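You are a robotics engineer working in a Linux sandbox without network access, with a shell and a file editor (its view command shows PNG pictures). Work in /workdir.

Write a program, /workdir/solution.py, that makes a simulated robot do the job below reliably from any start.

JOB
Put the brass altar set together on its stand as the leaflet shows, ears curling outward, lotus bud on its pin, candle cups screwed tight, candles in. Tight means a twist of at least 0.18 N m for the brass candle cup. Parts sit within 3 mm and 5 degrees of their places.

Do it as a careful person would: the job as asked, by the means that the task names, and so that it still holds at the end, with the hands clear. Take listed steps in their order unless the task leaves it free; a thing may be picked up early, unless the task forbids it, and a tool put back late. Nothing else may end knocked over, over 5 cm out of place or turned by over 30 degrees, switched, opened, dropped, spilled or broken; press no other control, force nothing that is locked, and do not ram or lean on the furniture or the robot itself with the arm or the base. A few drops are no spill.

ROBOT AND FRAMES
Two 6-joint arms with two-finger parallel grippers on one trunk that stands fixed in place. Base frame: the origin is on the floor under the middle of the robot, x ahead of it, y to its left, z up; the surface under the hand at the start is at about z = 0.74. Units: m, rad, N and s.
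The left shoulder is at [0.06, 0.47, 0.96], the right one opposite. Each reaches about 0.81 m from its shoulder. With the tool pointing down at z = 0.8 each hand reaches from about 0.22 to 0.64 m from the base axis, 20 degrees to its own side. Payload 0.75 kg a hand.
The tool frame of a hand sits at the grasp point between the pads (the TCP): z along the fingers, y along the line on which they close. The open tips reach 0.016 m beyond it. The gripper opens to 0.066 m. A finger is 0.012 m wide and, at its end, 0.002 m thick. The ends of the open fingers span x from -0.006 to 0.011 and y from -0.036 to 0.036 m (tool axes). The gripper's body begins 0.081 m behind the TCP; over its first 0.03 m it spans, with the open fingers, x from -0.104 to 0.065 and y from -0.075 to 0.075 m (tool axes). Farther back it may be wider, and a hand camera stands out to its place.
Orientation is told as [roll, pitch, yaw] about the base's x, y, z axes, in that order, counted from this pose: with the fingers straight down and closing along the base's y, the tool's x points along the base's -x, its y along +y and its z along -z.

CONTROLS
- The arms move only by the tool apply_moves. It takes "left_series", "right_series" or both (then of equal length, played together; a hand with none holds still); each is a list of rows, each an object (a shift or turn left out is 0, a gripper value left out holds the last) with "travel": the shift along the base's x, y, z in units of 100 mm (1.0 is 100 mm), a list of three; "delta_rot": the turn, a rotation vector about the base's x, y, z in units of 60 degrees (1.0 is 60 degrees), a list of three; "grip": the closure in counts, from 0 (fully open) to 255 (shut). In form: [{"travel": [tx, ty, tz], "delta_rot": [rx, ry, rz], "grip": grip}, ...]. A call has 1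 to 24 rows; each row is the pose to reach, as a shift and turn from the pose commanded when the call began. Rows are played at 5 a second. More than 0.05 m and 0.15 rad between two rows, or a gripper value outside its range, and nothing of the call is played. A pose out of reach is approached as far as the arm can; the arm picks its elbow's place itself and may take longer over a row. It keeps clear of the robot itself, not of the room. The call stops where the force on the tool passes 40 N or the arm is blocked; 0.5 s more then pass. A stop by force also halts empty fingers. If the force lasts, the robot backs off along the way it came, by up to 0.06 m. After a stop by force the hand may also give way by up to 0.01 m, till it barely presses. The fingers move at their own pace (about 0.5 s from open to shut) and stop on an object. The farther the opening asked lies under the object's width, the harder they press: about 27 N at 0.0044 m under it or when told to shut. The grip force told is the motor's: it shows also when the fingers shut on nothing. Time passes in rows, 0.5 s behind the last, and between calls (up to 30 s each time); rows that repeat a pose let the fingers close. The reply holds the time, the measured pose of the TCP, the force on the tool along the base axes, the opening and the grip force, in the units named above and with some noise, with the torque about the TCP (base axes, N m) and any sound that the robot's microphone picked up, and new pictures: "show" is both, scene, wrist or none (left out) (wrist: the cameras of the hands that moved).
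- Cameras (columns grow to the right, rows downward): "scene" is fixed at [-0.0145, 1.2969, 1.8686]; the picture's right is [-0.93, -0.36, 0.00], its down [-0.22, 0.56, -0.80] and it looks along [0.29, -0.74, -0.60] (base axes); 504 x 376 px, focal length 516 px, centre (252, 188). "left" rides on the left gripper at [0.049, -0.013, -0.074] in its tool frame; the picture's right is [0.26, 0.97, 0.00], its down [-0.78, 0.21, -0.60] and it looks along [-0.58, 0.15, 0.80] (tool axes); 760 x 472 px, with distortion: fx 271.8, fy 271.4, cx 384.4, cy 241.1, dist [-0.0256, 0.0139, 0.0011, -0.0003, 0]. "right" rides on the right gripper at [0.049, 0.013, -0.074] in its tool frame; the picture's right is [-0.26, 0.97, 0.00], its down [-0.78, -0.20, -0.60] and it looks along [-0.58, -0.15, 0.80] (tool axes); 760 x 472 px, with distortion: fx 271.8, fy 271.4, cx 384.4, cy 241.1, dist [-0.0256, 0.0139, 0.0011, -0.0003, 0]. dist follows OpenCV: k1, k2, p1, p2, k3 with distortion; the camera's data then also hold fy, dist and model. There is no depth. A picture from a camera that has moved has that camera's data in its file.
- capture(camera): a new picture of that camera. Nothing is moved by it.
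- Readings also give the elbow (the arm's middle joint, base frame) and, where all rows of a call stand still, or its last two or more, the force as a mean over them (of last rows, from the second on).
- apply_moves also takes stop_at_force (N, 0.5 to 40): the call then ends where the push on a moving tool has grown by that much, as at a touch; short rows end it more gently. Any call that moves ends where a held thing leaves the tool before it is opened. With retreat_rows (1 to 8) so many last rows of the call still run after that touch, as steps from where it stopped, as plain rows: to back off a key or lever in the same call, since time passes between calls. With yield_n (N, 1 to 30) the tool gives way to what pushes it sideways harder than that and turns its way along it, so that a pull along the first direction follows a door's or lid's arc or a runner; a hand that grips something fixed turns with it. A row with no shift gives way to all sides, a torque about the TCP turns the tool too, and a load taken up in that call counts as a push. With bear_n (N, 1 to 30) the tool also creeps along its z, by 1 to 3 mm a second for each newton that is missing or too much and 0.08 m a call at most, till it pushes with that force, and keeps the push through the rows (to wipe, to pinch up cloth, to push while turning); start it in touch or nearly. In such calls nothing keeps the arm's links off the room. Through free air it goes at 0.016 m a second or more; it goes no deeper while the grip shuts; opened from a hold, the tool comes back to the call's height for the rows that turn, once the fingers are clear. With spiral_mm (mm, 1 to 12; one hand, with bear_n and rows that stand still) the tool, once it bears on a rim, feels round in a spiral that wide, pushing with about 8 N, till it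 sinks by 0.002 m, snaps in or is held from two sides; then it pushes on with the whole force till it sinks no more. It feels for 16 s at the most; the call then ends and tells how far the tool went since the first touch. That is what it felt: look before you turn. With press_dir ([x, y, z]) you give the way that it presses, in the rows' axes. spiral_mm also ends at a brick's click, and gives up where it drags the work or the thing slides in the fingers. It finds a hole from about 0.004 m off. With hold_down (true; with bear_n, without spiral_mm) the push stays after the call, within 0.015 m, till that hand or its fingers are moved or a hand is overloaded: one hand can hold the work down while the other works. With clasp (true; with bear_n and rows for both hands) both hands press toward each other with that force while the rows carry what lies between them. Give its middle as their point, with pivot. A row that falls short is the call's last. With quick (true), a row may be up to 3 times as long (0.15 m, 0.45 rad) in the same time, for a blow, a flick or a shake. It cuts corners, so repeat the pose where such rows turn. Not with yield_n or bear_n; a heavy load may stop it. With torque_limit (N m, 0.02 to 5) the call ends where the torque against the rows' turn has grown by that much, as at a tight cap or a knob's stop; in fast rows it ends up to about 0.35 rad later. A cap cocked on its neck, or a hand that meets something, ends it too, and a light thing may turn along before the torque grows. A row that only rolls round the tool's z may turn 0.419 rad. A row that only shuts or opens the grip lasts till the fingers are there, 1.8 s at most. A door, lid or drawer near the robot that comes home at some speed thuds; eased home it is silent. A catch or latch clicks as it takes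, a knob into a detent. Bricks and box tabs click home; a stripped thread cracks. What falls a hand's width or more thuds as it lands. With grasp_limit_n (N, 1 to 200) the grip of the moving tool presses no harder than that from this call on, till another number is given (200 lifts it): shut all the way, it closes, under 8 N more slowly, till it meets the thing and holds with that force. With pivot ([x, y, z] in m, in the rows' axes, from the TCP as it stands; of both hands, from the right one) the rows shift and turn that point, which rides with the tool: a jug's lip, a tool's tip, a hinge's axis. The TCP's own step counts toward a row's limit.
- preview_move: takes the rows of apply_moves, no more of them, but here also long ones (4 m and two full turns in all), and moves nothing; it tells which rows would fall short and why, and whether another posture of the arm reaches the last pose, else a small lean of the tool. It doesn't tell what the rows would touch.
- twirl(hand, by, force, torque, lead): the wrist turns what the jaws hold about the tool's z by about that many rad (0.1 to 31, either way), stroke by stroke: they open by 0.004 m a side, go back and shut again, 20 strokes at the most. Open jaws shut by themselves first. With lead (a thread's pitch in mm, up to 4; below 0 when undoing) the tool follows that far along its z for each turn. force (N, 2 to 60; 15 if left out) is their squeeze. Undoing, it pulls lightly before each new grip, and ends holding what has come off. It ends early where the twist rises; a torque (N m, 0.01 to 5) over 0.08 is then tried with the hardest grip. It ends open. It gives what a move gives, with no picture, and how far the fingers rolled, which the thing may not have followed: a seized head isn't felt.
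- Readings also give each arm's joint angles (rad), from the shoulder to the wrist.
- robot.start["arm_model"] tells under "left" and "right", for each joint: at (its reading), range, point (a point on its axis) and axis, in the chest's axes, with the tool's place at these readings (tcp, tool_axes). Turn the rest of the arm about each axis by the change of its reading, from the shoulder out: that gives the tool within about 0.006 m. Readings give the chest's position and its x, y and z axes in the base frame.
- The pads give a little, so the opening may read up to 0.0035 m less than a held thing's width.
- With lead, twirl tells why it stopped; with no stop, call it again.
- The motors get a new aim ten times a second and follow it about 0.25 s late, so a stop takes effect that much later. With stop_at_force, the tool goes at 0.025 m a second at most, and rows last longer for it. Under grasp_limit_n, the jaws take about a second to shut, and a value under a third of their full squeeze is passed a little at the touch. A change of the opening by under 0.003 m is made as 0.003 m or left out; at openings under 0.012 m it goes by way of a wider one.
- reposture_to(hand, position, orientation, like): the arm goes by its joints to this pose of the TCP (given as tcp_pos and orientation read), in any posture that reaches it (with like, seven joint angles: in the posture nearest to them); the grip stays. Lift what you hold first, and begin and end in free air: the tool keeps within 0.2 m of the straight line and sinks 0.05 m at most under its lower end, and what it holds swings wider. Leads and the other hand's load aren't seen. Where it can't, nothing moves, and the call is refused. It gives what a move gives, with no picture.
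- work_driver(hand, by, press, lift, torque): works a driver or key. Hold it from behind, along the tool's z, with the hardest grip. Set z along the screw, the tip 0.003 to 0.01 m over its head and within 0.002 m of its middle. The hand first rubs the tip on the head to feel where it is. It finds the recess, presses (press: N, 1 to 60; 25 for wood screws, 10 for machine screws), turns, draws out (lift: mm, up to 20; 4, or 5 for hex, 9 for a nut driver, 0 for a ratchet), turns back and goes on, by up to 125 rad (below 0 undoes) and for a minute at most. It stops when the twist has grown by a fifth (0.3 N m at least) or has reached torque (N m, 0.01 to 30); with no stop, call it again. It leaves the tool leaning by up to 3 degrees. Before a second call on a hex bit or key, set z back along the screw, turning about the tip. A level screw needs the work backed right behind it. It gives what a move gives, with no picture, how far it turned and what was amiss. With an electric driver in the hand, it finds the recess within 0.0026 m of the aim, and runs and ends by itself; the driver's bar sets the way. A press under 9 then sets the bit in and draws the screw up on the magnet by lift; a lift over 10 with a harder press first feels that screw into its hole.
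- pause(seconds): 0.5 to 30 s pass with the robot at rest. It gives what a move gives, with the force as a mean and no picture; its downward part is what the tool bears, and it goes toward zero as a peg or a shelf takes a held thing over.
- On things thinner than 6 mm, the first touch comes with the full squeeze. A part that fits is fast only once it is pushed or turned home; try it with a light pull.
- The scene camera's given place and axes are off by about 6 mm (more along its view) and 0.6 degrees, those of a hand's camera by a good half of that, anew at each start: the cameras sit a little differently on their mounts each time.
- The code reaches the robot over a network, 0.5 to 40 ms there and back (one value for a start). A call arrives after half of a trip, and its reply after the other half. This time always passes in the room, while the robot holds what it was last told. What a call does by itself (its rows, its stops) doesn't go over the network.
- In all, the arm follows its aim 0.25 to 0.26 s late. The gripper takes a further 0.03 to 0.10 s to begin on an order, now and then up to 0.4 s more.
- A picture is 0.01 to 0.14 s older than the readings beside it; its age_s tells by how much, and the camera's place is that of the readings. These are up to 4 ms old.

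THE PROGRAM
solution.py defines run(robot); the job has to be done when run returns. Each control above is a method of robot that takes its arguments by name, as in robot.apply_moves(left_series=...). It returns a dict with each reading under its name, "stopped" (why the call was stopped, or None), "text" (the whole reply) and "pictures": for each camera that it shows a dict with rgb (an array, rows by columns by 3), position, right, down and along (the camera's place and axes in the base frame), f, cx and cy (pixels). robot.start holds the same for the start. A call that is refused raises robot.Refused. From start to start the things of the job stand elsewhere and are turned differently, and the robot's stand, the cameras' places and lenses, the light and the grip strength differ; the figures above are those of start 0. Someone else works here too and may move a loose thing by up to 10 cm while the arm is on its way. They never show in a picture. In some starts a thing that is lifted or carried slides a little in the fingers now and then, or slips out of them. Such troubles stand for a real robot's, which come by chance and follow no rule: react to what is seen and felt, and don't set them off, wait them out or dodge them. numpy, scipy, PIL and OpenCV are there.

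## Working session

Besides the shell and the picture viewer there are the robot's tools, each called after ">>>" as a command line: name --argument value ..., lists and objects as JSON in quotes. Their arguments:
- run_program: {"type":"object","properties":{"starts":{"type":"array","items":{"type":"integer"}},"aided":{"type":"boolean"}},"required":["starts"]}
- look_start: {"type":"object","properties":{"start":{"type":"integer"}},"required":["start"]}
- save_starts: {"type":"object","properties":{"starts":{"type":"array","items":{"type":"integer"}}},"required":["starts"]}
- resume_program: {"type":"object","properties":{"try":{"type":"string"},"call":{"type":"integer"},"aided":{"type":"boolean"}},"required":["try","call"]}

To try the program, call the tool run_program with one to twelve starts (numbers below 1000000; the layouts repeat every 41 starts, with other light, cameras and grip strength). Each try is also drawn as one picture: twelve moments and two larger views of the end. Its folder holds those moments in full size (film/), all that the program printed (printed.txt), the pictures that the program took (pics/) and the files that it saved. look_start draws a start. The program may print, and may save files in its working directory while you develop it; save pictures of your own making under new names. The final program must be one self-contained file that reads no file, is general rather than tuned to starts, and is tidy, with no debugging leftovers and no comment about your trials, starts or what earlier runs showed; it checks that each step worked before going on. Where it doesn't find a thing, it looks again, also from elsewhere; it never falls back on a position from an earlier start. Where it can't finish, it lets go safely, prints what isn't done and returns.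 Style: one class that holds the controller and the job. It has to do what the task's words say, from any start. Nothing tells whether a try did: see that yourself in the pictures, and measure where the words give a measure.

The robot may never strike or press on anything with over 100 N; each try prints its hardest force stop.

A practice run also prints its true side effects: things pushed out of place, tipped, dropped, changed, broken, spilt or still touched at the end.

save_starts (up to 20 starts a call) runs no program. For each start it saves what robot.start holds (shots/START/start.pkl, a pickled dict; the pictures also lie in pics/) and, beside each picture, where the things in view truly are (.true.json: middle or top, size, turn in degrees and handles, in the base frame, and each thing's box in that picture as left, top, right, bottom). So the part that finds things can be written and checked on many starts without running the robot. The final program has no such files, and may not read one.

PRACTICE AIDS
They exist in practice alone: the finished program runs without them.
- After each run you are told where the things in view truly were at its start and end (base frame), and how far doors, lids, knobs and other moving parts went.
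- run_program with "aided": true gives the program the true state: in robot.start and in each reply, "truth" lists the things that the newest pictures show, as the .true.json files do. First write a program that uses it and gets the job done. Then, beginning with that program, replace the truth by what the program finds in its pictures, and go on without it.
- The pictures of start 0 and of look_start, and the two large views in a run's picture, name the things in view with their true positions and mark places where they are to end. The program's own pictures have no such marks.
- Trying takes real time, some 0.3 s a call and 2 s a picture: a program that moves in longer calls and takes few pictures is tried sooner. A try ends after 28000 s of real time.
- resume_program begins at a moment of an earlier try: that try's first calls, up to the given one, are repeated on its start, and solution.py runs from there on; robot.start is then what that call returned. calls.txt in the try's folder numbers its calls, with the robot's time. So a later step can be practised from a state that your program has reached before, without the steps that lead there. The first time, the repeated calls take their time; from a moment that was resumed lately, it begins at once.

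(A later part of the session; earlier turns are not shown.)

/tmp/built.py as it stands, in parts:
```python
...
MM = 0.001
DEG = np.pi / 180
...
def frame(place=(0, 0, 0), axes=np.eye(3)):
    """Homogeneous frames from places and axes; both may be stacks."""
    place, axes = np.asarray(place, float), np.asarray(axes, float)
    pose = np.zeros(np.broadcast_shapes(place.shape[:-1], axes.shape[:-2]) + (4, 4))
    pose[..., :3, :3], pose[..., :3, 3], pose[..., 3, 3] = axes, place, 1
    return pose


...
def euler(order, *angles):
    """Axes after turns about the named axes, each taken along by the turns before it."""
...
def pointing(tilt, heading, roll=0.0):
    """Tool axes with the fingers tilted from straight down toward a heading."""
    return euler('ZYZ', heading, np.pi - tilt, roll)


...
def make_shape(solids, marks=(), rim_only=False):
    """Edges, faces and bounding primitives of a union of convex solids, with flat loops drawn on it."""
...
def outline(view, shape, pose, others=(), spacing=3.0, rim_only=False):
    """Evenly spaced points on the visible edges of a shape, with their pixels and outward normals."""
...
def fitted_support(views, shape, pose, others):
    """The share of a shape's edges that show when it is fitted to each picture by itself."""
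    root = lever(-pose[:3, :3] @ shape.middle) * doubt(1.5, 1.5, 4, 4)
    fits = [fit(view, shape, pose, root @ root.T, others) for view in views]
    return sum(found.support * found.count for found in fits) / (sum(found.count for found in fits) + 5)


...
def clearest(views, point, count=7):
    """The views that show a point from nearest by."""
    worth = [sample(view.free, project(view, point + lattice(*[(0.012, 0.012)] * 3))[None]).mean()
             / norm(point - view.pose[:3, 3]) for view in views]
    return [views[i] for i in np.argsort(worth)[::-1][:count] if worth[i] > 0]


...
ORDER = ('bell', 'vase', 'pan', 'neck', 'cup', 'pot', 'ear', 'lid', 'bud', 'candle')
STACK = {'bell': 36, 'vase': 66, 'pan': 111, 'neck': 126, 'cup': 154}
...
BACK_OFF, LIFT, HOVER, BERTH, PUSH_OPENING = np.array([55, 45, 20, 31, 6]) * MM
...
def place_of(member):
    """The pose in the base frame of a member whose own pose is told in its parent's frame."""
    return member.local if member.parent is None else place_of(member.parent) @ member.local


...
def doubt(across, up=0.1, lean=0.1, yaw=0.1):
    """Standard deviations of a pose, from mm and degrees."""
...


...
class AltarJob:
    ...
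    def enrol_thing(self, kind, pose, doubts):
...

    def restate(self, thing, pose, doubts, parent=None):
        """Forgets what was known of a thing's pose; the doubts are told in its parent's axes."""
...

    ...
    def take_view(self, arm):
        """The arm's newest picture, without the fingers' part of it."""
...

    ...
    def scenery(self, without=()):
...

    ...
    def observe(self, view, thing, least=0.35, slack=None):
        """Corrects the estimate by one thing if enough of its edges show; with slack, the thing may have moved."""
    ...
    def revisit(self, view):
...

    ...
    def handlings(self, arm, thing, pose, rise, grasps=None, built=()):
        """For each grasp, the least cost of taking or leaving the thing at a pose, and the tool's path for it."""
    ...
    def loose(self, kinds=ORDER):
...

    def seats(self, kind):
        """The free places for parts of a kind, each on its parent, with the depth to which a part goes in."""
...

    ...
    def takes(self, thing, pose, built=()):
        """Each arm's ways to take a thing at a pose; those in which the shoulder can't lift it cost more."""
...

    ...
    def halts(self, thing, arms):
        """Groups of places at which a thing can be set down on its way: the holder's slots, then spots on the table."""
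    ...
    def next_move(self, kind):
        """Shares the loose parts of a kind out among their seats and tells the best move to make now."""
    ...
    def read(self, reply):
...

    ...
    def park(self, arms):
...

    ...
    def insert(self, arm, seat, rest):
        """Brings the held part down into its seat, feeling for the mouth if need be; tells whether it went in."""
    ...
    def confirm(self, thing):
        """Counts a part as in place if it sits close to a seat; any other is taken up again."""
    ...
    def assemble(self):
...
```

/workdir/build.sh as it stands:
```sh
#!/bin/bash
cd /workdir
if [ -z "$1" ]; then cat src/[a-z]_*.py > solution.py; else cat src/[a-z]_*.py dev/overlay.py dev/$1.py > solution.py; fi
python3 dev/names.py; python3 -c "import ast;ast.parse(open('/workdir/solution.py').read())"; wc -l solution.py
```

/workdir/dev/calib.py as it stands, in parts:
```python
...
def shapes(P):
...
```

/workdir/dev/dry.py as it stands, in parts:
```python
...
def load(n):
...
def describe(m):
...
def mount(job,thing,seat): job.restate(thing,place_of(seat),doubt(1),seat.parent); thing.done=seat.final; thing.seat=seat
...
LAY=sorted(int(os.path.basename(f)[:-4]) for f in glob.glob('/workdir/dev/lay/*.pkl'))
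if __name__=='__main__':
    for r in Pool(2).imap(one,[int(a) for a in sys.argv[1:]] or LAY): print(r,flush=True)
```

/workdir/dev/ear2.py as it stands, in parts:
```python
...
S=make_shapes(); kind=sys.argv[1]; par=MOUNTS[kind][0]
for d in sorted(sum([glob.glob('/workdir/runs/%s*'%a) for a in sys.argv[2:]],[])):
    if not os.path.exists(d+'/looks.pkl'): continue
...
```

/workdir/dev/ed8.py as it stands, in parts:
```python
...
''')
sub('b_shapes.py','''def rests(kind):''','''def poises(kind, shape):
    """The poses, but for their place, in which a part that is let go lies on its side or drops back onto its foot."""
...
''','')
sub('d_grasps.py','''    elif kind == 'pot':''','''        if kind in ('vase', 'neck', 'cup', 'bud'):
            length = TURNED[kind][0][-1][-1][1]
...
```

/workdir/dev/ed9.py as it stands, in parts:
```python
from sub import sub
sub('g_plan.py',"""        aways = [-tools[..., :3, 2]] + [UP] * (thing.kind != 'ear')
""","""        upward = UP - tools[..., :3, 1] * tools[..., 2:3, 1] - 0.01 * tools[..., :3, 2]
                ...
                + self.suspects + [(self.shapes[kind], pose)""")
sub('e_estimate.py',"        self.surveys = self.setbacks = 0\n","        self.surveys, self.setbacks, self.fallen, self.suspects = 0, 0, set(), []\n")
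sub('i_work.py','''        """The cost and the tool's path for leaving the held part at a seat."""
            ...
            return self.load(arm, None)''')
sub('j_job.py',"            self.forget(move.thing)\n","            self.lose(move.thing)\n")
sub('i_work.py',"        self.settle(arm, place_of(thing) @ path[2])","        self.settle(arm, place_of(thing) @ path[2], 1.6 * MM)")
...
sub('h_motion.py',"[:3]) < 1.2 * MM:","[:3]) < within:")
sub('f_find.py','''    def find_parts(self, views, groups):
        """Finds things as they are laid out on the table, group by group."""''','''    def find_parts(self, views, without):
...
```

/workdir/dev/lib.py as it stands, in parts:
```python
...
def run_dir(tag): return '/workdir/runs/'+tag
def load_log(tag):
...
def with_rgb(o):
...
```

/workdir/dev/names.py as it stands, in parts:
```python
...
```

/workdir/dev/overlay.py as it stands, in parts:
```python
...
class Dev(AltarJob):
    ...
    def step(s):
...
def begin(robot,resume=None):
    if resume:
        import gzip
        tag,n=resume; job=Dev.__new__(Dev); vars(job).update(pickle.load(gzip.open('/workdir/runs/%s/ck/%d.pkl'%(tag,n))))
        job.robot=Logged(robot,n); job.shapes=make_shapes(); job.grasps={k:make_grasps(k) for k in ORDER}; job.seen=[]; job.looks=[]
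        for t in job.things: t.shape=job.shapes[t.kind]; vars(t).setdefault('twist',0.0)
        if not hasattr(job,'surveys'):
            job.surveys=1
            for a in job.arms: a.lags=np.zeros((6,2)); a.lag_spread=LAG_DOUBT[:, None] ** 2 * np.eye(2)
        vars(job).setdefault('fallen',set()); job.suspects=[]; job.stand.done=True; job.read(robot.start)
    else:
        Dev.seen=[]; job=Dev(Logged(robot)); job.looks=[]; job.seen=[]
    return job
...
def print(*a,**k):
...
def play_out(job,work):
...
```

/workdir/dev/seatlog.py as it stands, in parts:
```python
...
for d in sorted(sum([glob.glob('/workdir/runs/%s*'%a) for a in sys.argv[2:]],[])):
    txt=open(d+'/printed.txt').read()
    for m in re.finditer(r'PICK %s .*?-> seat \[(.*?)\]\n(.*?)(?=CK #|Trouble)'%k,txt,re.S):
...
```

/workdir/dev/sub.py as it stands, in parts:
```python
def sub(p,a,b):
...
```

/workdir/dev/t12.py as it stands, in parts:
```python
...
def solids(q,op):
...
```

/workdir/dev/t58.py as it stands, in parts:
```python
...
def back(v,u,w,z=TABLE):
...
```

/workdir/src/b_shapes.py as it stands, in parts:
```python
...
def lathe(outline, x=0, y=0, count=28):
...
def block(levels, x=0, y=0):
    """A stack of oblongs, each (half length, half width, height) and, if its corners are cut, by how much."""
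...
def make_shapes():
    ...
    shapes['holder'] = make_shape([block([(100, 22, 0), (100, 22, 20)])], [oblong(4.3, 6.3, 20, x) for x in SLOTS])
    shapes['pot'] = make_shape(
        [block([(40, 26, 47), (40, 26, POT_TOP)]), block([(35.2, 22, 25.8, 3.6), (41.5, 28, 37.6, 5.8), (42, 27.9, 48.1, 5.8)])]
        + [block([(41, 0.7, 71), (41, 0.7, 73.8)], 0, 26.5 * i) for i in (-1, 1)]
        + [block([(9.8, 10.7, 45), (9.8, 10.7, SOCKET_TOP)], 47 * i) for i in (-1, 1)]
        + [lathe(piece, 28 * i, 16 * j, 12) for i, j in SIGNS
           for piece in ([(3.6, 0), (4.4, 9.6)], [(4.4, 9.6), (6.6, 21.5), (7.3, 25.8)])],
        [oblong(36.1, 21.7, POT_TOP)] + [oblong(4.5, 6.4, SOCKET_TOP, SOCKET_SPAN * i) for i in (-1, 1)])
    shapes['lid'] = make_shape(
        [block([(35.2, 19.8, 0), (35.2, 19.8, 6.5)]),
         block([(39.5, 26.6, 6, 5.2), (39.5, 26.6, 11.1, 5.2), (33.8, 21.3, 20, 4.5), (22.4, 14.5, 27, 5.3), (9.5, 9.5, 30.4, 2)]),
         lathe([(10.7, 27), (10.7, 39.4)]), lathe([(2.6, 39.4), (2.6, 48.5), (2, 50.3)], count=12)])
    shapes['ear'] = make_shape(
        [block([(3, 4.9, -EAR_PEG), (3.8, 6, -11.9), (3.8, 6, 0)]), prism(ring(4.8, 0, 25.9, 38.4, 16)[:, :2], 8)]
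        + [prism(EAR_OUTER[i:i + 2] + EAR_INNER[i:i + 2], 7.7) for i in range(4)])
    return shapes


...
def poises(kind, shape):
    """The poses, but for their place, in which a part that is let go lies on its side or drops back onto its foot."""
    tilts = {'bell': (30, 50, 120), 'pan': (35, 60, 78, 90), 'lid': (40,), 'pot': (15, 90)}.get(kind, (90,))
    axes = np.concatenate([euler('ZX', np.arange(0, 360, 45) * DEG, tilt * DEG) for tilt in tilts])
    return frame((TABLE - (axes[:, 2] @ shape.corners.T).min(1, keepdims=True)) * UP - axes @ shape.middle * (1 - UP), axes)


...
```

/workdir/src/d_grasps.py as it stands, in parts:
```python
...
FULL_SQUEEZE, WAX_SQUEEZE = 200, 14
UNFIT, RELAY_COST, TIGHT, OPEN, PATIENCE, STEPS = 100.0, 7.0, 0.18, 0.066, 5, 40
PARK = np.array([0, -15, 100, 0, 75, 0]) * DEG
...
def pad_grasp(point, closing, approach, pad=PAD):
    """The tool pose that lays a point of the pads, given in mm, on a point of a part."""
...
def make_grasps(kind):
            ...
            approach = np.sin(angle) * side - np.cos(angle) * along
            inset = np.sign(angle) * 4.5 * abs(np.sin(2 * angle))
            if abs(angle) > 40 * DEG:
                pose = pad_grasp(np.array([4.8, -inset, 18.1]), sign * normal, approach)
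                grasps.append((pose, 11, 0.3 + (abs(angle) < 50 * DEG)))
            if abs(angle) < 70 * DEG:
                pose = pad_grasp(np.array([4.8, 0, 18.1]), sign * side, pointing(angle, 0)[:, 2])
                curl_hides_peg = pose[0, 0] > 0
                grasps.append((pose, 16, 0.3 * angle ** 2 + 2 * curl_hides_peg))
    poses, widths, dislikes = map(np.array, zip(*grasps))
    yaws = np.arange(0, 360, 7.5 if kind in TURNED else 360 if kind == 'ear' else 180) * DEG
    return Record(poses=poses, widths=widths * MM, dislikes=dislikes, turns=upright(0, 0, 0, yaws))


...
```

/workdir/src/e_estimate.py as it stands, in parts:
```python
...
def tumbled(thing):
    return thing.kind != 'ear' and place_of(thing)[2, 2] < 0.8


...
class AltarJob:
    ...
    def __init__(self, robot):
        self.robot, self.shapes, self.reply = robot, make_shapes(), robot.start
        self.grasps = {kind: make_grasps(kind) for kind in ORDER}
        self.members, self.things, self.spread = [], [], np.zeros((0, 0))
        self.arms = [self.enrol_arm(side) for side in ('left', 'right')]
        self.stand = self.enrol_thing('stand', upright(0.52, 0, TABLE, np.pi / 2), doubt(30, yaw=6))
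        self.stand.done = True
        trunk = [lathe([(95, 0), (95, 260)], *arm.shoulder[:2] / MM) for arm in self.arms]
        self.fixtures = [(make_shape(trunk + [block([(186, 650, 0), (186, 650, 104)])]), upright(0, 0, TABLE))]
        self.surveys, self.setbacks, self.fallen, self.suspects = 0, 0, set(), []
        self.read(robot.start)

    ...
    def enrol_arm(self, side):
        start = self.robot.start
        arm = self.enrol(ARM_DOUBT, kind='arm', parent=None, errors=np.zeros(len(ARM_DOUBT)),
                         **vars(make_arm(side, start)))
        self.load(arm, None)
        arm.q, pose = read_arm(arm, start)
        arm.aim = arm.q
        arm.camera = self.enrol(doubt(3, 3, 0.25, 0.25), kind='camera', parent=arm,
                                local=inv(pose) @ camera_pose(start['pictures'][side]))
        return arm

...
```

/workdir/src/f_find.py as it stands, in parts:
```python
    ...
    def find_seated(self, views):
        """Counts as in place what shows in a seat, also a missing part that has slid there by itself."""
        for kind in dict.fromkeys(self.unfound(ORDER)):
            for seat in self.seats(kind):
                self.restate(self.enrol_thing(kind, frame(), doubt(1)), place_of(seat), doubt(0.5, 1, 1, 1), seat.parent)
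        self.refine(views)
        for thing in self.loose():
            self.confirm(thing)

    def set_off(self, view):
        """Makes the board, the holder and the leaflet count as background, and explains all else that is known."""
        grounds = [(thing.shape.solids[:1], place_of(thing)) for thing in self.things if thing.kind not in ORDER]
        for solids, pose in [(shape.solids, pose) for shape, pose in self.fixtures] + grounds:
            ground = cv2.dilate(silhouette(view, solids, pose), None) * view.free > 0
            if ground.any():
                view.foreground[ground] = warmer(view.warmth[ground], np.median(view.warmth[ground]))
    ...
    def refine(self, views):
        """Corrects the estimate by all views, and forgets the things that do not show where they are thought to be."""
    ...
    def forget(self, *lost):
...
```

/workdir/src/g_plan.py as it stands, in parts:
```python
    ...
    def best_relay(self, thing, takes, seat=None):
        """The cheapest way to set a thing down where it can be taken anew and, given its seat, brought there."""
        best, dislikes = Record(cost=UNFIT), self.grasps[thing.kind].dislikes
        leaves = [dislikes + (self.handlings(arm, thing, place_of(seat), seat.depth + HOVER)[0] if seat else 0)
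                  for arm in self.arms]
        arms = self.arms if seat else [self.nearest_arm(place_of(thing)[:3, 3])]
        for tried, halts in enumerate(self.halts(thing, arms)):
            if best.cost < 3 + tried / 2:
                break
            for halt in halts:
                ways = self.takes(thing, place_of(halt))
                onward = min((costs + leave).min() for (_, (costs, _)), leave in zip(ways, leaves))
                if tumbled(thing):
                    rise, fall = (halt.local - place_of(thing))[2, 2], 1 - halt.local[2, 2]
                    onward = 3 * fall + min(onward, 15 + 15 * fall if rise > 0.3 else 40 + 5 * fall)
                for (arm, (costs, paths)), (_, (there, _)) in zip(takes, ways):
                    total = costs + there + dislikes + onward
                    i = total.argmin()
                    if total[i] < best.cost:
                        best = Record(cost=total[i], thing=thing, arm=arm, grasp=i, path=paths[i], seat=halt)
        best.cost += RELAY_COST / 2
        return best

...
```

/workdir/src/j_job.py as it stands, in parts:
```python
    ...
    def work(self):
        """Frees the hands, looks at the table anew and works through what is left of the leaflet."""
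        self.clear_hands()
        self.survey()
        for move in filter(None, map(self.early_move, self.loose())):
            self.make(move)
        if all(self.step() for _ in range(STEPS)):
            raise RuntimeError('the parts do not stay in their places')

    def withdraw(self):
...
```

```bash
cd /workdir/dev && cat > seated.py <<'E'
"""supports of true and of false seated parts in survey views"""
from dry import *
import re
def survey_views_at(job,L,n):
    E=[o for _,kw,o in L if o['n']<=n and o['pictures']]
    # find the last tour: two snaps in a row of left,right then 8 left, 8 right
    S=''.join('l' if 'left' in o['pictures'] else 'r' for o in E); i=S.rfind('lr'+'l'*8+'r'*8); views=[]
    for o in E[i:i+18]:
        job.read(with_rgb(o))
        for a in job.arms:
            if a.side in o['pictures']: views.append(job.take_view(a)); o['pictures'][a.side].pop('rgb')
    return views
def one(tag):
    L=load_log(tag); txt=open(run_dir(tag)+'/printed.txt').read(); out=[]
    for n in [int(x) for x in re.findall(r'SURVEY [2-6] .*\nCK #(\d+)',txt)]:
        job=load(run_dir(tag)+'/ck/%d.pkl'%n); views=survey_views_at(job,L,n); fake=[]
        for kind in ORDER:
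            for seat in job.seats(kind)[:1]:
                if kind in STACK and any(t.kind in STACK for t in fake): continue
                t=job.enrol_thing(kind,frame(),doubt(1)); job.restate(t,place_of(seat),doubt(.5,1,1,1),seat.parent); fake.append(t)
        last=[t for t in job.things if t.done and t.kind in ORDER]; last=sorted(last,key=lambda t:ORDER.index(t.kind))[-2:]
        acc={id(t):np.zeros(2) for t in fake+last}
        for v in views:
            job.revisit(v); job.observe(v,job.stand)
            for t in last+fake:
                keep=job.things; job.things=[x for x in keep if x is t or not any(x is f for f in fake)]
                f=job.observe(v,t); acc[id(t)]+=(f.support*f.count,f.count); job.things=keep
        out.append('%s #%d TRUE %s | FALSE %s'%(tag,n,*[' '.join('%s %.2f'%(t.kind,acc[id(t)][0]/max(1,acc[id(t)][1])) for t in g) for g in (last,fake)]))
    return '\n'.join(out)
if __name__=='__main__':
    tags=sorted(os.path.basename(d) for a in sys.argv[1:] for d in glob.glob('/workdir/runs/%s*'%a))
    for r in Pool(2).imap(one,tags): print(r,flush=True)
E
OMP_NUM_THREADS=1 timeout 560 python seated.py 041 042_start6 042_start71 2>&1 | tail -60
```

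```text
041_start57 #359 TRUE vase 0.60 vase 0.59 | FALSE pan 0.18 pot 0.14
041_start57 #436 TRUE vase 0.60 vase 0.60 | FALSE pan 0.19 pot 0.15
041_start57 #1019 TRUE cup 0.54 cup 0.63 | FALSE pot 0.14 candle 0.12
041_start57 #1104 TRUE cup 0.55 cup 0.63 | FALSE pot 0.15 candle 0.09
041_start57 #1186 TRUE cup 0.53 cup 0.60 | FALSE pot 0.15 candle 0.11



041_start61 #125 TRUE  | FALSE bell 0.23 pot 0.13
041_start61 #875 TRUE neck 0.55 cup 0.56 | FALSE cup 0.10 pot 0.14 candle 0.14
041_start62 #739 TRUE cup 0.57 cup 0.53 | FALSE pot 0.15 candle 0.16
041_start62 #1182 TRUE lid 0.45 bud 0.51 | FALSE candle 0.15


042_start66 #130 TRUE  | FALSE bell 0.21 pot 0.15
042_start66 #685 TRUE neck 0.48 neck 0.60 | FALSE cup 0.13 pot 0.13
042_start66 #922 TRUE neck 0.60 cup 0.59 | FALSE cup 0.15 pot 0.16 candle 0.09
042_start66 #1138 TRUE cup 0.58 cup 0.54 | FALSE pot 0.16 candle 0.11
042_start66 #1437 TRUE lid 0.48 bud 0.53 | FALSE candle 0.17
042_start67 #151 TRUE  | FALSE bell 0.28 pot 0.17
042_start67 #351 TRUE bell 0.58 bell 0.62 | FALSE vase 0.30 pot 0.16
042_start67 #503 TRUE bell 0.55 vase 0.60 | FALSE vase 0.26 pot 0.16
042_start67 #1329 TRUE pot 0.61 ear 0.58 | FALSE ear 0.29 lid 0.45 candle 0.12
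042_start67 #1452 TRUE ear 0.57 ear 0.57 | FALSE lid 0.34 candle 0.12
042_start68 #382 TRUE vase 0.55 vase 0.57 | FALSE pan 0.12 pot 0.14
042_start68 #672 TRUE neck 0.57 neck 0.49 | FALSE cup 0.14 pot 0.11
042_start68 #1094 TRUE cup 0.57 cup 0.55 | FALSE pot 0.12 candle 0.11
042_start68 #1223 TRUE pot 0.55 ear 0.47 | FALSE ear 0.29 lid 0.36 candle 0.17
042_start68 #1304 TRUE pot 0.57 ear 0.51 | FALSE ear 0.20 lid 0.33 candle 0.04
042_start69 #368 TRUE vase 0.51 pan 0.44 | FALSE pan 0.12 pot 0.11
042_start69 #518 TRUE pan 0.52 pan 0.50 | FALSE neck 0.19 pot 0.11
042_start69 #709 TRUE neck 0.51 neck 0.47 | FALSE cup 0.10 pot 0.12
042_start69 #989 TRUE neck 0.47 cup 0.51 | FALSE cup 0.11 pot 0.11 candle 0.10
042_start69 #1258 TRUE cup 0.54 cup 0.50 | FALSE pot 0.12 candle 0.15
042_start71 #236 TRUE bell 0.55 bell 0.62 | FALSE vase 0.27 pot 0.11
042_start71 #438 TRUE vase 0.61 vase 0.52 | FALSE pan 0.14 pot 0.13
042_start71 #1107 TRUE ear 0.54 lid 0.40 | FALSE bud 0.11 candle 0.10
042_start71 #1192 TRUE ear 0.48 lid 0.37 | FALSE bud 0.13 candle 0.14
042_start71 #1281 TRUE ear 0.51 lid 0.35 | FALSE bud 0.10 candle 0.12
```

```bash
cd /workdir && sed -n '/^def outline/,/^def occupancy/p;/^def fitted_support/,/^def /p;/^def clearest/,/^def /p' src/c_vision.py | head -220
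```

```text
def outline(view, shape, pose, others=(), spacing=3.0, rim_only=False):
    """Evenly spaced points on the visible edges of a shape, with their pixels and outward normals."""
    eye = carry(inv(pose), view.pose[None, :3, 3])[0]
    sight = eye - shape.ends.mean(1, keepdims=True)
    facing = (sight * shape.normals).sum(2) > GRAZING * norm(sight, axis=2)
    limb = facing[:, 0] != facing[:, 1]
    rim_only = rim_only or shape.rim_only
    edges = np.nonzero(limb if rim_only else limb | (facing[:, 0] & shape.sharp))[0]
    start, along = shape.ends[edges, 0], shape.ends[edges, 1] - shape.ends[edges, 0]
    sight = sight[edges, 0]
    counts = norm(np.cross(along, sight), axis=1) / np.maximum((sight ** 2).sum(1), 9e-4) * view.focal[0] / spacing
    marks = np.arange(0.5, counts.sum() - 1e-6)
    i = np.searchsorted(np.cumsum(counts), marks)
    points = start[i] + along[i] * (1 - (np.cumsum(counts)[i] - marks) / counts[i])[:, None]
    outward = shape.normals[edges[i]].sum(1)
    outward /= norm(outward, axis=1)[:, None] + 1e-9
    across = np.cross(along[i], points - eye)
    across *= (np.where((across * outward).sum(1) < 0, -1, 1) / (norm(across, axis=1) + 1e-12))[:, None]
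    spots = project(view, carry(pose, points))
    keep = sample(view.free, spots[None])[0] > 0.99 if len(i) else np.zeros(0, bool)
    keep[keep] = ~hidden(shape, (points + 2e-4 * outward)[keep], eye)
    if rim_only:
        keep[keep] = ~hidden(shape, (eye + 3 * (points + 3e-4 * across - eye))[keep], eye)
    for other, place in others:
        relative = inv(place) @ pose
        origin = carry(relative, eye[None])[0]
        ends = carry(relative, points + 2e-4 * outward)
        rays = ends - origin
        share = np.clip((rays @ (other.middle - origin)) / (rays * rays).sum(1), 0, 1)
        near = keep & (norm(origin + share[:, None] * rays - other.middle, axis=1) < other.radius)
        if near.any():
            keep[near] = ~hidden(other, ends[near], origin)
    points, spots = points[keep], spots[keep]
    tangent = project(view, carry(pose, points + 1e-3 * along[i][keep])) - spots
    normals = tangent[:, ::-1] * [1, -1] / (norm(tangent, axis=1)[:, None] + 1e-12)
    side = ((project(view, carry(pose, points + 1e-4 * across[keep])) - spots) * normals).sum(1)
    return Record(points=points, spots=spots, normals=normals * np.where(side < 0, -1, 1)[:, None],
                  limb=limb[edges[i]][keep], share=keep.mean() if len(keep) else 0.0)


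def edges_near(view, line, reach):
    """Offsets and strengths of the colour steps along each normal of an outline."""
    steps = np.arange(-reach, reach + 0.01, 0.5)
    normals = line.normals[:, None]
    spots, tangents = line.spots[:, None] + steps[:, None] * normals, normals[..., ::-1] * [-1, 1]
    ahead, behind = (sum(sample(view.shades, spots + side * normals + k * tangents) for k in (-1, 0, 1))
                     for side in (0.7, -0.7))
    level = np.sqrt(ahead.max(1, keepdims=True) * np.maximum(ahead.min(1, keepdims=True), 75)) + 1
    size = norm(tinted((ahead - behind) / level), axis=2) * (sample(view.free, spots) > 0.99)
    before, at, after = size[:, :-2], size[:, 1:-1], size[:, 2:]
    peak = (at >= before) & (at > after) & (before > 0) & (after > 0)
    fine = np.clip((before - after) / np.minimum(before - 2 * at + after, -1e-6), -1, 1) / 4
    return steps[1:-1] + fine, peak * (at ** 2 / (at ** 2 + 0.15 ** 2)) ** 2


def pull(edges, at, width):
    """How far, and how surely, the picture's edges pull outline points that have moved by `at`."""
    offsets, strengths = edges
    offsets = offsets - at[:, None]
    weights = strengths * np.exp(-0.5 * (offsets / width) ** 2)
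    total = weights.sum(1)
    return (weights * offsets).sum(1) / (total + 1e-9), total / (total + 0.25)


def pixel_slopes(view, pose, line):
    """Pixel shift along each normal for a step of the thing (shift, and turn about its origin)."""
    axes, levers = view.pose[:3, :3], line.points @ pose[:3, :3].T
    points = (pose[:3, 3] + levers - view.pose[:3, 3]) @ axes
    flat = line.normals * view.focal / points[:, 2:]
    shift = np.c_[flat, -(flat * points[:, :2]).sum(1) / points[:, 2]] @ axes.T
    return np.c_[shift, np.cross(levers, shift)]


def lever(offset):
    """Turns a step about one point into the same step about a point that lies `offset` from it."""
    matrix = np.eye(6)
    matrix[:3, 3:] = np.cross(np.eye(3), offset).T
    return matrix


def contrast(view, line, poses, depth=2.0):
    """For each pose: summed foreground inside less outside the outline, and the number of points seen."""
    spots = project(view, carry(poses, line.points))
    seen = sample(view.free, spots)
    step = sample(view.foreground, spots - depth * line.normals) - sample(view.foreground, spots + depth * line.normals)
    return (step * seen).sum(1), seen.sum(1)


def edginess(view, line, poses):
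    """For each pose: summed strength of the colour steps across the outline, and the number of points seen."""
    spots = project(view, carry(poses, line.points))
    seen = sample(view.free, spots)
    x, y = (sample(slope, spots) for slope in view.slopes)
    nx, ny = line.normals[:, :1], line.normals[:, 1:]
    across, along = ((x * nx + y * ny) ** 2).sum(2), ((y * nx - x * ny) ** 2).sum(2)
    return (np.maximum(across - 2 * along, 0) / (across + 0.15 ** 2) * seen).sum(1), seen.sum(1)


def match(views, shape, poses, others=(), measures=(contrast, edginess), spacing=4.0):
    """How well the pictures show the shape at each of some nearby poses (0 to 1), and on how many points."""
    base = poses[norm(poses[:, :3, 3] - poses[:, :3, 3].mean(0), axis=1).argmin()]
    score, count = np.zeros(len(poses)), np.zeros(len(poses))
    for measure in measures:
        total, count = np.zeros(len(poses)), np.zeros(len(poses))
        for view in views:
            line = outline(view, shape, base, others, spacing, rim_only=measure is contrast)
            if len(line.points) >= 6:
                value, seen = measure(view, line, poses)
                total, count = total + value, count + seen
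        score += total / (count + 8) / len(measures)
    return score, count


def lattice(*ranges):
    """All combinations of evenly spaced values; each range is (half extent, step)."""
    axes = [np.arange(-round(extent / step), round(extent / step) + 1) * step for extent, step in ranges]
    return np.stack(np.meshgrid(*axes, indexing='ij'), -1).reshape(-1, len(axes))


def seek(view, shape, pose, spread, others, seed):
    """The step, within what the covariance `spread` allows, that brings an outline near the picture's edges."""
    random, stiffness = np.random.default_rng(seed), inv(spread)
    step, cloud = np.zeros(6), spread
    size = shape.halves.max(0).min() * view.focal[0] / norm(carry(pose, shape.middle[None])[0] - view.pose[:3, 3])
    for _ in range(9):
        line = outline(view, shape, nudged(pose, step), others, spacing=4 + size / 8)
        if len(line.points) < 8:
            break
        slopes = pixel_slopes(view, nudged(pose, step), line)
        blur = np.sqrt(((slopes @ cloud) * slopes).sum(1).mean())
        if blur < 1.2:
            break
        rim = outline(view, shape, nudged(pose, step), others, spacing=4 + size / 8, rim_only=True)
        steps = step + 1.3 * random.standard_normal((500, 6)) @ np.linalg.cholesky(cloud).T
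        poses = nudged(pose, steps)
        score = edginess(view, line, poses)[0] / len(line.points) - 0.004 * ((steps @ stiffness) * steps).sum(1)
        if len(rim.points):
            score += contrast(view, rim, poses, np.clip(blur / 2, 2, 2 + size / 2))[0] / (len(rim.points) + 10)
        best = steps[np.argsort(-score)[:25]]
        step = best[:4].mean(0)
        cloud = (best - step).T @ (best - step) / len(best) + 0.03 * cloud
    return step


def align(view, shape, pose, spread, others, step):
    """Draws a shape's edges onto the picture's: the step, the information gained, and the share of edges that show."""
    stiffness = inv(spread)
    for width in (2.0, 1.2, 0.9):
        moved, before = nudged(pose, step), step
        line = outline(view, shape, moved, others, spacing=2.5)
        if len(line.points) < 12:
            return Record(step=np.zeros(6), information=np.zeros((6, 6)), support=0.0, count=0, surprise=0.0, share=0.0)
        edges, slopes = edges_near(view, line, np.ceil(3 * width)), pixel_slopes(view, moved, line)
        for _ in range(3):
            offsets, weights = pull(edges, slopes @ (step - before), width)
            weighted = slopes.T * weights / (3 * width ** 2)
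            step = step + np.linalg.solve(weighted @ slopes + stiffness, weighted @ offsets - stiffness @ step)
    return Record(step=step, information=weighted @ slopes, support=(weights * (abs(offsets) < 1)).mean(),
                  count=len(weights), surprise=np.sqrt(step @ stiffness @ step), share=line.share)


def fit(view, shape, pose, spread, others=(), tries=1):
    """The best alignment of a shape with a picture, from where it is thought to be and from some searches round it."""
    starts = [np.zeros(6)] + [seek(view, shape, pose, spread, others, seed) for seed in range(tries)]
    fits = [align(view, shape, pose, spread, others, start) for start in starts]
    count = np.median([found.count for found in fits])
    return max(fits, key=lambda found: found.support * min(found.count / (count + 1), 1) - 0.003 * found.surprise ** 2)


GRID, LEVELS = 2.5 * MM, TABLE + np.arange(7, 62, 6) * MM
GROUND = np.stack(np.meshgrid(np.arange(0.12, 0.86, GRID), np.arange(-0.76, 0.76, GRID), [0.0], indexing='ij'), -1)[:, :, 0]


def occupancy(views, height):
def fitted_support(views, shape, pose, others):
    """The share of a shape's edges that show when it is fitted to each picture by itself."""
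    root = lever(-pose[:3, :3] @ shape.middle) * doubt(1.5, 1.5, 4, 4)
    fits = [fit(view, shape, pose, root @ root.T, others) for view in views]
    return sum(found.support * found.count for found in fits) / (sum(found.count for found in fits) + 5)


def score_of(entry):
def clearest(views, point, count=7):
    """The views that show a point from nearest by."""
    worth = [sample(view.free, project(view, point + lattice(*[(0.012, 0.012)] * 3))[None]).mean()
             / norm(point - view.pose[:3, 3]) for view in views]
    return [views[i] for i in np.argsort(worth)[::-1][:count] if worth[i] > 0]


def bore_shows(views, shape, pose):
```

```bash
cd /workdir/dev && cat > /tmp/t2.py <<'E'
import sys; sys.path.insert(0,'/workdir/dev')
from seated import *
def one(a):
    tag,n=a; L=load_log(tag); job=load(run_dir(tag)+'/ck/%d.pkl'%n); views=survey_views_at(job,L,n)
    for v in views:
        job.revisit(v); job.observe(v,job.stand)
        for t in job.things:
            if t.kind=='pot' or (t.kind=='lid' and not t.parent): job.observe(v,t)
    lids=[t for t in job.things if t.kind=='lid']; out='%s #%d '%a
    knob=make_shape([s/MM for s in job.shapes['lid'].solids[2:]])
    for name,pose in [('seat(false)',place_of(s)) for s in job.seats('lid')]+[('done' if t.done else 'table',place_of(t)) for t in lids]:
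        near=clearest(views,pose[:3,3]); out+=' | %s knob %.2f whole %.2f'%(name,fitted_support(near,knob,pose,job.scenery(lids)),fitted_support(near,job.shapes['lid'],pose,job.scenery(lids)))
    return out
A=[('042_start67',1329),('042_start67',1452),('042_start68',1223),('042_start68',1304),('042_start71',1107),('042_start71',1192),('042_start70',1020),('041_start62',1182),('042_start66',1437),('042_start69',368),('041_start57',359)]
for r in Pool(2).imap(one,A): print(r,flush=True)
E
OMP_NUM_THREADS=1 timeout 560 python /tmp/t2.py
```

```text
042_start67 #1329  | seat(false) knob 0.26 whole 0.49 | table knob 0.55 whole 0.67
042_start67 #1452  | seat(false) knob 0.20 whole 0.42 | table knob 0.52 whole 0.69
042_start68 #1223  | seat(false) knob 0.20 whole 0.43 | table knob 0.49 whole 0.67
042_start68 #1304  | seat(false) knob 0.17 whole 0.43 | table knob 0.46 whole 0.64
042_start71 #1107  | done knob 0.20 whole 0.44
042_start71 #1192  | done knob 0.19 whole 0.44
042_start70 #1020  | seat(false) knob 0.21 whole 0.45 | table knob 0.57 whole 0.70
041_start62 #1182  | done knob 0.48 whole 0.54
042_start66 #1437  | done knob 0.49 whole 0.50
042_start69 #368  | table knob 0.47 whole 0.64
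041_start57 #359  | table knob 0.62 whole 0.71
```

```bash
cd /workdir/dev && cat > /tmp/p.py <<'E'
import sys; sys.path.insert(0,'/workdir/dev')
from sub import sub
sub('b_shapes.py',"""    shapes['lid'] = make_shape(
        [block([(35.2, 19.8, 0), (35.2, 19.8, 6.5)]),
         block([(39.5, 26.6, 6, 5.2), (39.5, 26.6, 11.1, 5.2), (33.8, 21.3, 20, 4.5), (22.4, 14.5, 27, 5.3), (9.5, 9.5, 30.4, 2)]),
         lathe([(10.7, 27), (10.7, 39.4)]), lathe([(2.6, 39.4), (2.6, 48.5), (2, 50.3)], count=12)])
""","""    knob = [lathe([(10.7, 27), (10.7, 39.4)]), lathe([(2.6, 39.4), (2.6, 48.5), (2, 50.3)], count=12)]
    dome = [(39.5, 26.6, 6, 5.2), (39.5, 26.6, 11.1, 5.2), (33.8, 21.3, 20, 4.5), (22.4, 14.5, 27, 5.3), (9.5, 9.5, 30.4, 2)]
    shapes['lid'] = make_shape([block([(35.2, 19.8, 0), (35.2, 19.8, 6.5)]), block(dome), *knob])
    shapes['knob'] = make_shape(knob)
""")
sub('f_find.py','''        self.refine(views)
        for thing in self.loose():
            self.confirm(thing)
''','''        self.refine(views)
        self.forget(*(lid for lid in self.loose(['lid']) if lid.parent and not self.knob_shows(views, lid)))
        for thing in self.loose():
            self.confirm(thing)

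    def knob_shows(self, views, lid):
        """Tells a lid from the rim of the open pot, which has much the same outline."""
        pose = place_of(lid)
        return fitted_support(clearest(views, pose[:3, 3]), self.shapes['knob'], pose, self.scenery([lid])) > 0.35
''')
sub('b_shapes.py',"""    tilts = {'bell': (30, 50, 120), 'pan': (35, 60, 78, 90), 'lid': (40,), 'pot': (15, 90)}.get(kind, (90,))
    axes = np.concatenate([euler('ZX', np.arange(0, 360, 45) * DEG, tilt * DEG) for tilt in tilts])
""","""    tilts = {'bell': (30, 50, 120), 'pan': (35, 60, 78, 90), 'lid': (40,), 'pot': (15, 90), 'ear': (-117,)}.get(kind, (90,))
    axes = np.concatenate([euler('ZY' if kind == 'ear' else 'ZX', np.arange(0, 360, 45) * DEG, tilt * DEG) for tilt in tilts])
""")
sub('e_estimate.py',"""    return thing.kind != 'ear' and place_of(thing)[2, 2] < 0.8
""",'''    """Tells whether a thing lies otherwise than parts are laid out; an ear does so on its back."""
    return place_of(thing)[2, 0] > 0.7 if thing.kind == 'ear' else place_of(thing)[2, 2] < 0.8
''')
sub('d_grasps.py',"""                grasps.append((pose, 16, 0.3 * angle ** 2 + 2 * curl_hides_peg))
""","""                grasps.append((pose, 16, 0.3 * angle ** 2 + 2 * curl_hides_peg))
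                over_back = pointing(angle - 105 * DEG, 0)[:, 2]
                grasps.append((pad_grasp(np.array([8.8, 0, 16]), sign * side, over_back), 16, 4))
""")
E
python /tmp/p.py; cat > /tmp/t1.py <<'E'
import sys; sys.path.insert(0,'/workdir/dev')
from dry import *
def one(n):
    job=load('/workdir/runs/042_start70/ck/%d.pkl'%n); out=[]
    for _ in range(4):
        if not job.seats('ear'): break
        t=time.time(); m=job.next_move('ear')
        if not m.seat: out.append('push %.1f'%m.cost); break
        out.append(describe(m)+' tilt %.0f up %s %ds'%(np.degrees(np.arccos(-m.path[2][2,2])),m.seat.local[2,:3],time.time()-t)); mount(job,m.thing,m.seat)
    return out
for r in Pool(2).imap(one,(1118,1743)): print(r)
E
OMP_NUM_THREADS=1 timeout 500 python /tmp/t1.py
```

```text
['earR> 59.2 tilt 2 up [ 0.89  0.   -0.45] 2s', 'earR> 59.1 tilt 27 up [ 0.89  0.   -0.45] 2s', 'earR> 59.1 tilt 27 up [ 0.89  0.   -0.45] 2s', 'earR> 59.1 tilt 27 up [ 0.89  0.   -0.45] 2s']
['earR> 59.3 tilt 13 up [ 0.89  0.   -0.45] 2s', 'earR> 59.1 tilt 27 up [ 0.89  0.   -0.45] 2s', 'earR> 59.1 tilt 27 up [ 0.89  0.   -0.45] 2s', 'earR> 59.1 tilt 27 up [ 0.89  0.   -0.45] 2s']
```

```bash
cd /workdir/dev && cat > /tmp/t3.py <<'E'
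import sys; sys.path.insert(0,'/workdir/dev')
from dry import *
job=load('/workdir/runs/042_start70/ck/1118.pkl'); e=job.loose(['ear'])[0]; seat=job.seats('ear')[0]; G=job.grasps['ear']
print(place_of(seat)[:3,3])
leave=np.min([job.handlings(a,e,place_of(seat),seat.depth+HOVER)[0] for a in job.arms],0)
H=[h for hs in list(job.halts(e,job.arms))[:3] for h in hs]
slot=np.min([c for h in H if h.parent for _,(c,_) in job.takes(e,place_of(h))],0)
back=np.min([c for h in H if h.local[2,0]>.7 for _,(c,_) in job.takes(e,place_of(h))],0)
flat=np.min([c for h in H if abs(h.local[2,1])>.7 for _,(c,_) in job.takes(e,place_of(h))],0)
for i,T in enumerate(G.poses):
    if min(leave[i],back[i],slot[i])<100: print(i,'close',T[:3,1],'app',T[:3,2],'dis %.1f seat %.1f slot %.1f back %.1f flat %.1f'%(G.dislikes[i],leave[i],slot[i],back[i],flat[i]))
E
python /tmp/t3.py
```

```text
[ 0.48 -0.09  0.83]
4 close [ 0. -1.  0.] app [-0.87  0.   -0.5 ] dis 2.3 seat 100.0 slot 1.4 back 100.0 flat 100.0
5 close [ 0. -1.  0.] app [-0.26  0.    0.97] dis 4.0 seat 100.0 slot 100.0 back 0.6 flat 100.0
6 close [-0.92 -0.    0.39] app [-0.28 -0.71 -0.65] dis 1.3 seat 100.0 slot 0.7 back 100.0 flat 0.5
7 close [ 0. -1.  0.] app [-0.71  0.   -0.71] dis 2.2 seat 100.0 slot 1.4 back 100.0 flat 100.0
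8 close [ 0. -1.  0.] app [-0.5   0.    0.87] dis 4.0 seat 100.0 slot 100.0 back 0.4 flat 100.0
9 close [ 0. -1.  0.] app [-0.5   0.   -0.87] dis 2.1 seat 100.0 slot 0.9 back 100.0 flat 100.0
10 close [ 0. -1.  0.] app [-0.71  0.    0.71] dis 4.0 seat 100.0 slot 100.0 back 0.0 flat 100.0
11 close [ 0. -1.  0.] app [-0.26  0.   -0.97] dis 2.0 seat 100.0 slot 0.4 back 100.0 flat 100.0
12 close [ 0. -1.  0.] app [-0.87  0.    0.5 ] dis 4.0 seat 100.0 slot 100.0 back 0.0 flat 100.0
13 close [ 0. -1.  0.] app [ 0.  0. -1.] dis 2.0 seat 1.1 slot 0.1 back 100.0 flat 100.0
14 close [ 0. -1.  0.] app [-0.97  0.    0.26] dis 4.0 seat 100.0 slot 100.0 back 0.0 flat 100.0
15 close [ 0. -1.  0.] app [ 0.26  0.   -0.97] dis 2.0 seat 100.0 slot 0.1 back 100.0 flat 100.0
16 close [ 0. -1.  0.] app [-1.  0. -0.] dis 4.0 seat 100.0 slot 100.0 back 0.0 flat 100.0
17 close [ 0. -1.  0.] app [ 0.5   0.   -0.87] dis 2.1 seat 100.0 slot 0.1 back 100.0 flat 100.0
18 close [ 0. -1.  0.] app [-0.97  0.   -0.26] dis 4.0 seat 100.0 slot 100.0 back 0.3 flat 100.0
19 close [-0.92 -0.    0.39] app [-0.28  0.71 -0.65] dis 1.3 seat 2.1 slot 1.4 back 100.0 flat 1.0
20 close [ 0. -1.  0.] app [ 0.71  0.   -0.71] dis 2.2 seat 100.0 slot 0.4 back 100.0 flat 100.0
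21 close [ 0. -1.  0.] app [-0.87  0.   -0.5 ] dis 4.0 seat 100.0 slot 1.6 back 100.0 flat 100.0
22 close [-0.92 -0.    0.39] app [-0.2   0.87 -0.46] dis 0.3 seat 1.1 slot 1.4 back 100.0 flat 0.2
23 close [ 0. -1.  0.] app [ 0.87  0.   -0.5 ] dis 2.3 seat 100.0 slot 0.6 back 100.0 flat 100.0
24 close [ 0. -1.  0.] app [-0.71  0.   -0.71] dis 4.0 seat 100.0 slot 1.6 back 100.0 flat 100.0
25 close [-0.92 -0.    0.39] app [-0.1   0.97 -0.24] dis 0.3 seat 0.9 slot 100.0 back 100.0 flat 0.0
31 close [ 0.92  0.   -0.39] app [-0.2  -0.87 -0.46] dis 0.3 seat 100.0 slot 2.8 back 100.0 flat 0.2
32 close [0. 1. 0.] app [-0.87  0.   -0.5 ] dis 0.3 seat 100.0 slot 0.6 back 100.0 flat 100.0
33 close [0. 1. 0.] app [-0.26  0.    0.97] dis 4.0 seat 100.0 slot 100.0 back 0.8 flat 100.0
34 close [ 0.92  0.   -0.39] app [-0.28 -0.71 -0.65] dis 1.3 seat 100.0 slot 2.4 back 100.0 flat 0.6
35 close [0. 1. 0.] app [-0.71  0.   -0.71] dis 0.2 seat 100.0 slot 0.6 back 100.0 flat 100.0
36 close [0. 1. 0.] app [-0.5   0.    0.87] dis 4.0 seat 100.0 slot 100.0 back 0.1 flat 100.0
37 close [0. 1. 0.] app [-0.5   0.   -0.87] dis 0.1 seat 100.0 slot 0.2 back 100.0 flat 100.0
38 close [0. 1. 0.] app [-0.71  0.    0.71] dis 4.0 seat 100.0 slot 100.0 back 0.0 flat 100.0
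39 close [0. 1. 0.] app [-0.26  0.   -0.97] dis 0.0 seat 100.0 slot 0.1 back 100.0 flat 100.0
40 close [0. 1. 0.] app [-0.87  0.    0.5 ] dis 4.0 seat 100.0 slot 100.0 back 0.0 flat 100.0
41 close [0. 1. 0.] app [ 0.  0. -1.] dis 0.0 seat 1.6 slot 0.1 back 100.0 flat 100.0
42 close [0. 1. 0.] app [-0.97  0.    0.26] dis 4.0 seat 100.0 slot 100.0 back 0.0 flat 100.0
43 close [0. 1. 0.] app [ 0.26  0.   -0.97] dis 0.0 seat 100.0 slot 0.4 back 100.0 flat 100.0
44 close [0. 1. 0.] app [-1.  0. -0.] dis 4.0 seat 100.0 slot 100.0 back 0.1 flat 100.0
45 close [0. 1. 0.] app [ 0.5   0.   -0.87] dis 0.1 seat 100.0 slot 0.9 back 100.0 flat 100.0
46 close [0. 1. 0.] app [-0.97  0.   -0.26] dis 4.0 seat 100.0 slot 100.0 back 0.5 flat 100.0
47 close [ 0.92  0.   -0.39] app [-0.28  0.71 -0.65] dis 1.3 seat 1.4 slot 0.7 back 100.0 flat 0.5
48 close [0. 1. 0.] app [ 0.71  0.   -0.71] dis 0.2 seat 100.0 slot 1.4 back 100.0 flat 100.0
49 close [0. 1. 0.] app [-0.87  0.   -0.5 ] dis 4.0 seat 100.0 slot 100.0 back 1.0 flat 100.0
50 close [ 0.92  0.   -0.39] app [-0.2   0.87 -0.46] dis 0.3 seat 1.7 slot 100.0 back 100.0 flat 0.2
51 close [0. 1. 0.] app [ 0.87  0.   -0.5 ] dis 0.3 seat 100.0 slot 1.0 back 100.0 flat 100.0
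52 close [0. 1. 0.] app [-0.71  0.   -0.71] dis 4.0 seat 100.0 slot 0.8 back 100.0 flat 100.0
```

```bash
cd /workdir/dev && cat > /tmp/p.py <<'E'
import sys; sys.path.insert(0,'/workdir/dev')
from sub import sub
sub('d_grasps.py',"""                over_back = pointing(angle - 105 * DEG, 0)[:, 2]
                grasps.append((pad_grasp(np.array([8.8, 0, 16]), sign * side, over_back), 16, 4))
""","""                into_hollow = pointing(angle - 120 * DEG, 0)[:, 2]
                grasps.append((pad_grasp(np.array([9.2, 0, 15.8]), sign * side, into_hollow), 16, 4 + 3 * (angle < 50 * DEG)))
""")
sub('d_grasps.py',"0.066, 5, 40","0.066, 5, 60")
sub('g_plan.py','''        best, dislikes = Record(cost=UNFIT), self.grasps[thing.kind].dislikes
        leaves =''','''        best, dislikes = Record(cost=UNFIT), self.grasps[thing.kind].dislikes
        seat = None if thing.kind == 'ear' and tumbled(thing) else seat
        leaves =''')
sub('j_job.py','''        if all(self.step() for _ in range(STEPS)):
            raise RuntimeError('the parts do not stay in their places')
''','''        while self.step():
            self.steps += 1
            if self.steps + self.surveys > STEPS:
                raise RuntimeError('the job takes too many steps')
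''')
sub('e_estimate.py',"self.surveys, self.setbacks, self.fallen, self.suspects = 0, 0, set(), []","self.steps, self.surveys, self.setbacks, self.fallen, self.suspects = 0, 0, 0, set(), []")
E
python /tmp/p.py; sed -i "s/vars(job).setdefault('fallen',set());/vars(job).setdefault('fallen',set()); vars(job).setdefault('steps',0);/" overlay.py;  OMP_NUM_THREADS=1 timeout 500 python /tmp/t1.py
```

```text
['earR> 19.7 tilt 17 up [ 0.89  0.   -0.45] 2s', 'earR> 16.4 tilt 57 up [ 0.89  0.   -0.45] 2s', 'earR> 16.4 tilt 57 up [ 0.89  0.   -0.45] 2s', 'earR> 16.4 tilt 57 up [ 0.89  0.   -0.45] 2s']
['earR> 19.3 tilt 17 up [ 0.89  0.   -0.45] 2s', 'earR> 16.4 tilt 57 up [ 0.89  0.   -0.45] 2s', 'earR> 16.4 tilt 57 up [ 0.89  0.   -0.45] 2s', 'earR> 16.4 tilt 57 up [ 0.89  0.   -0.45] 2s']
```

```bash
cd /workdir/dev && cat > /tmp/t3.py <<'E'
import sys; sys.path.insert(0,'/workdir/dev')
from dry import *
job=load('/workdir/runs/042_start70/ck/1118.pkl'); e=job.loose(['ear'])[0]; G=job.grasps['ear']
m=job.next_move('ear'); mount(job,m.thing,m.seat); print(place_of(e))
m=job.next_move('ear'); print(m.grasp,G.poses[m.grasp],G.dislikes[m.grasp])
H=next(job.halts(e,job.arms)); print(len(H))
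for h in H: print([c[m.grasp] for _,(c,_) in job.takes(e,place_of(h))], h.local[2,2])
print([[(i,round(x,1)) for i,x in enumerate(c) if x<100] for _,(c,_) in job.takes(e,place_of(e))])
E
python /tmp/t3.py
```

```text
[[-0.32 -0.71 -0.63  0.52]
 [-0.32  0.71 -0.63 -0.38]
 [ 0.89  0.   -0.45  0.75]
 [ 0.    0.    0.    1.  ]]
52 [[-0.5   0.   -0.87  0.02]
 [ 0.    1.    0.    0.  ]
 [ 0.87  0.   -0.5   0.02]
 [ 0.    0.    0.    1.  ]] 4.0
4
[np.float64(100.0), np.float64(100.0)] 1.0
[np.float64(100.0), np.float64(100.0)] 1.0
[np.float64(100.0), np.float64(100.0)] 1.0
[np.float64(100.0), np.float64(100.0)] 1.0
[[], [(10, np.float64(1.2)), (12, np.float64(0.8)), (14, np.float64(0.7)), (16, np.float64(0.6)), (18, np.float64(0.6)), (21, np.float64(0.8)), (38, np.float64(0.6)), (40, np.float64(0.0)), (42, np.float64(0.0)), (44, np.float64(0.1)), (46, np.float64(0.5)), (49, np.float64(0.4)), (52, np.float64(0.2))]]
```

```bash
cd /workdir/dev && cat >> /tmp/t3.py <<'E'
for h in H:
    print(place_of(h)[:3,3],[[(i,float(round(x,1))) for i,x in enumerate(c) if x<100 and i>46] for _,(c,_) in job.takes(e,place_of(h))])
print([(t.kind,place_of(t)[:3,3]) for t in job.things if not t.done])
print(G.poses[51])
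E
python /tmp/t3.py | tail -10
```

```text
[[], [(10, np.float64(1.2)), (12, np.float64(0.8)), (14, np.float64(0.7)), (16, np.float64(0.6)), (18, np.float64(0.6)), (21, np.float64(0.8)), (38, np.float64(0.6)), (40, np.float64(0.0)), (42, np.float64(0.0)), (44, np.float64(0.1)), (46, np.float64(0.5)), (49, np.float64(0.4)), (52, np.float64(0.2))]]
[ 0.36 -0.4   0.76] [[], []]
[ 0.36 -0.4   0.76] [[], [(47, 1.3), (48, 1.4), (51, 1.0)]]
[ 0.34 -0.46  0.76] [[], []]
[ 0.34 -0.46  0.76] [[], [(47, 0.7), (48, 1.4), (51, 1.4)]]
[('holder', array([ 0.37, -0.4 ,  0.74])), ('lid', array([0.31, 0.1 , 0.74])), ('candle', array([ 0.38, -0.36,  0.74])), ('candle', array([ 0.4 , -0.33,  0.74])), ('bud', array([ 0.35, -0.16,  0.74])), ('ear', array([ 0.52, -0.38,  0.75]))]
[[-0.5   0.    0.87 -0.  ]
 [ 0.    1.    0.    0.  ]
 [-0.87  0.   -0.5   0.02]
 [ 0.    0.    0.    1.  ]]
```

```bash
cd /workdir/dev && sed -i 's/np.array(\[9.2, 0, 15.8\])/np.array([12, 0, 22])/' ../src/d_grasps.py && OMP_NUM_THREADS=1 timeout 500 python /tmp/t1.py; python /tmp/t3.py | tail -10 | head -5
```

```text
['earR> 19.7 tilt 17 up [ 0.89  0.   -0.45] 2s', 'earR>H 8.8 tilt 57 up [0. 0. 1.] 1s', 'earR 2.1 tilt 0 up [0. 0. 1.] 0s']
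['earR> 19.3 tilt 17 up [ 0.89  0.   -0.45] 2s', 'earR>H 8.7 tilt 57 up [0. 0. 1.] 1s', 'earR 2.1 tilt 0 up [0. 0. 1.] 0s']
[[], [(10, np.float64(1.0)), (12, np.float64(0.8)), (14, np.float64(0.7)), (16, np.float64(0.6)), (18, np.float64(0.6)), (21, np.float64(0.8)), (38, np.float64(0.4)), (40, np.float64(0.0)), (42, np.float64(0.0)), (44, np.float64(0.1)), (46, np.float64(0.5)), (49, np.float64(0.4)), (52, np.float64(0.2))]]
[ 0.36 -0.4   0.76] [[], [(52, 0.6)]]
[ 0.36 -0.4   0.76] [[], [(47, 1.3), (48, 1.4), (51, 1.0)]]
[ 0.34 -0.46  0.76] [[], [(52, 0.5)]]
[ 0.34 -0.46  0.76] [[], [(47, 0.7), (48, 1.4), (51, 1.4)]]
```

```bash
cd /workdir && cat > dev/e19.py <<'E'
def run(robot):
    job=begin(robot,('042_start70',1118))
    def work():
        try:
            while job.step(): pass
            job.park(job.arms)
        except RuntimeError as e: print('Trouble:',e); job.assemble()
    play_out(job,work)
E
./build.sh e19; cd dev; (OMP_NUM_THREADS=1 python dry.py > /tmp/dry.txt 2>&1 &)
```

```text
unused globals []
self undefined set() unused set()
2054 solution.py
```

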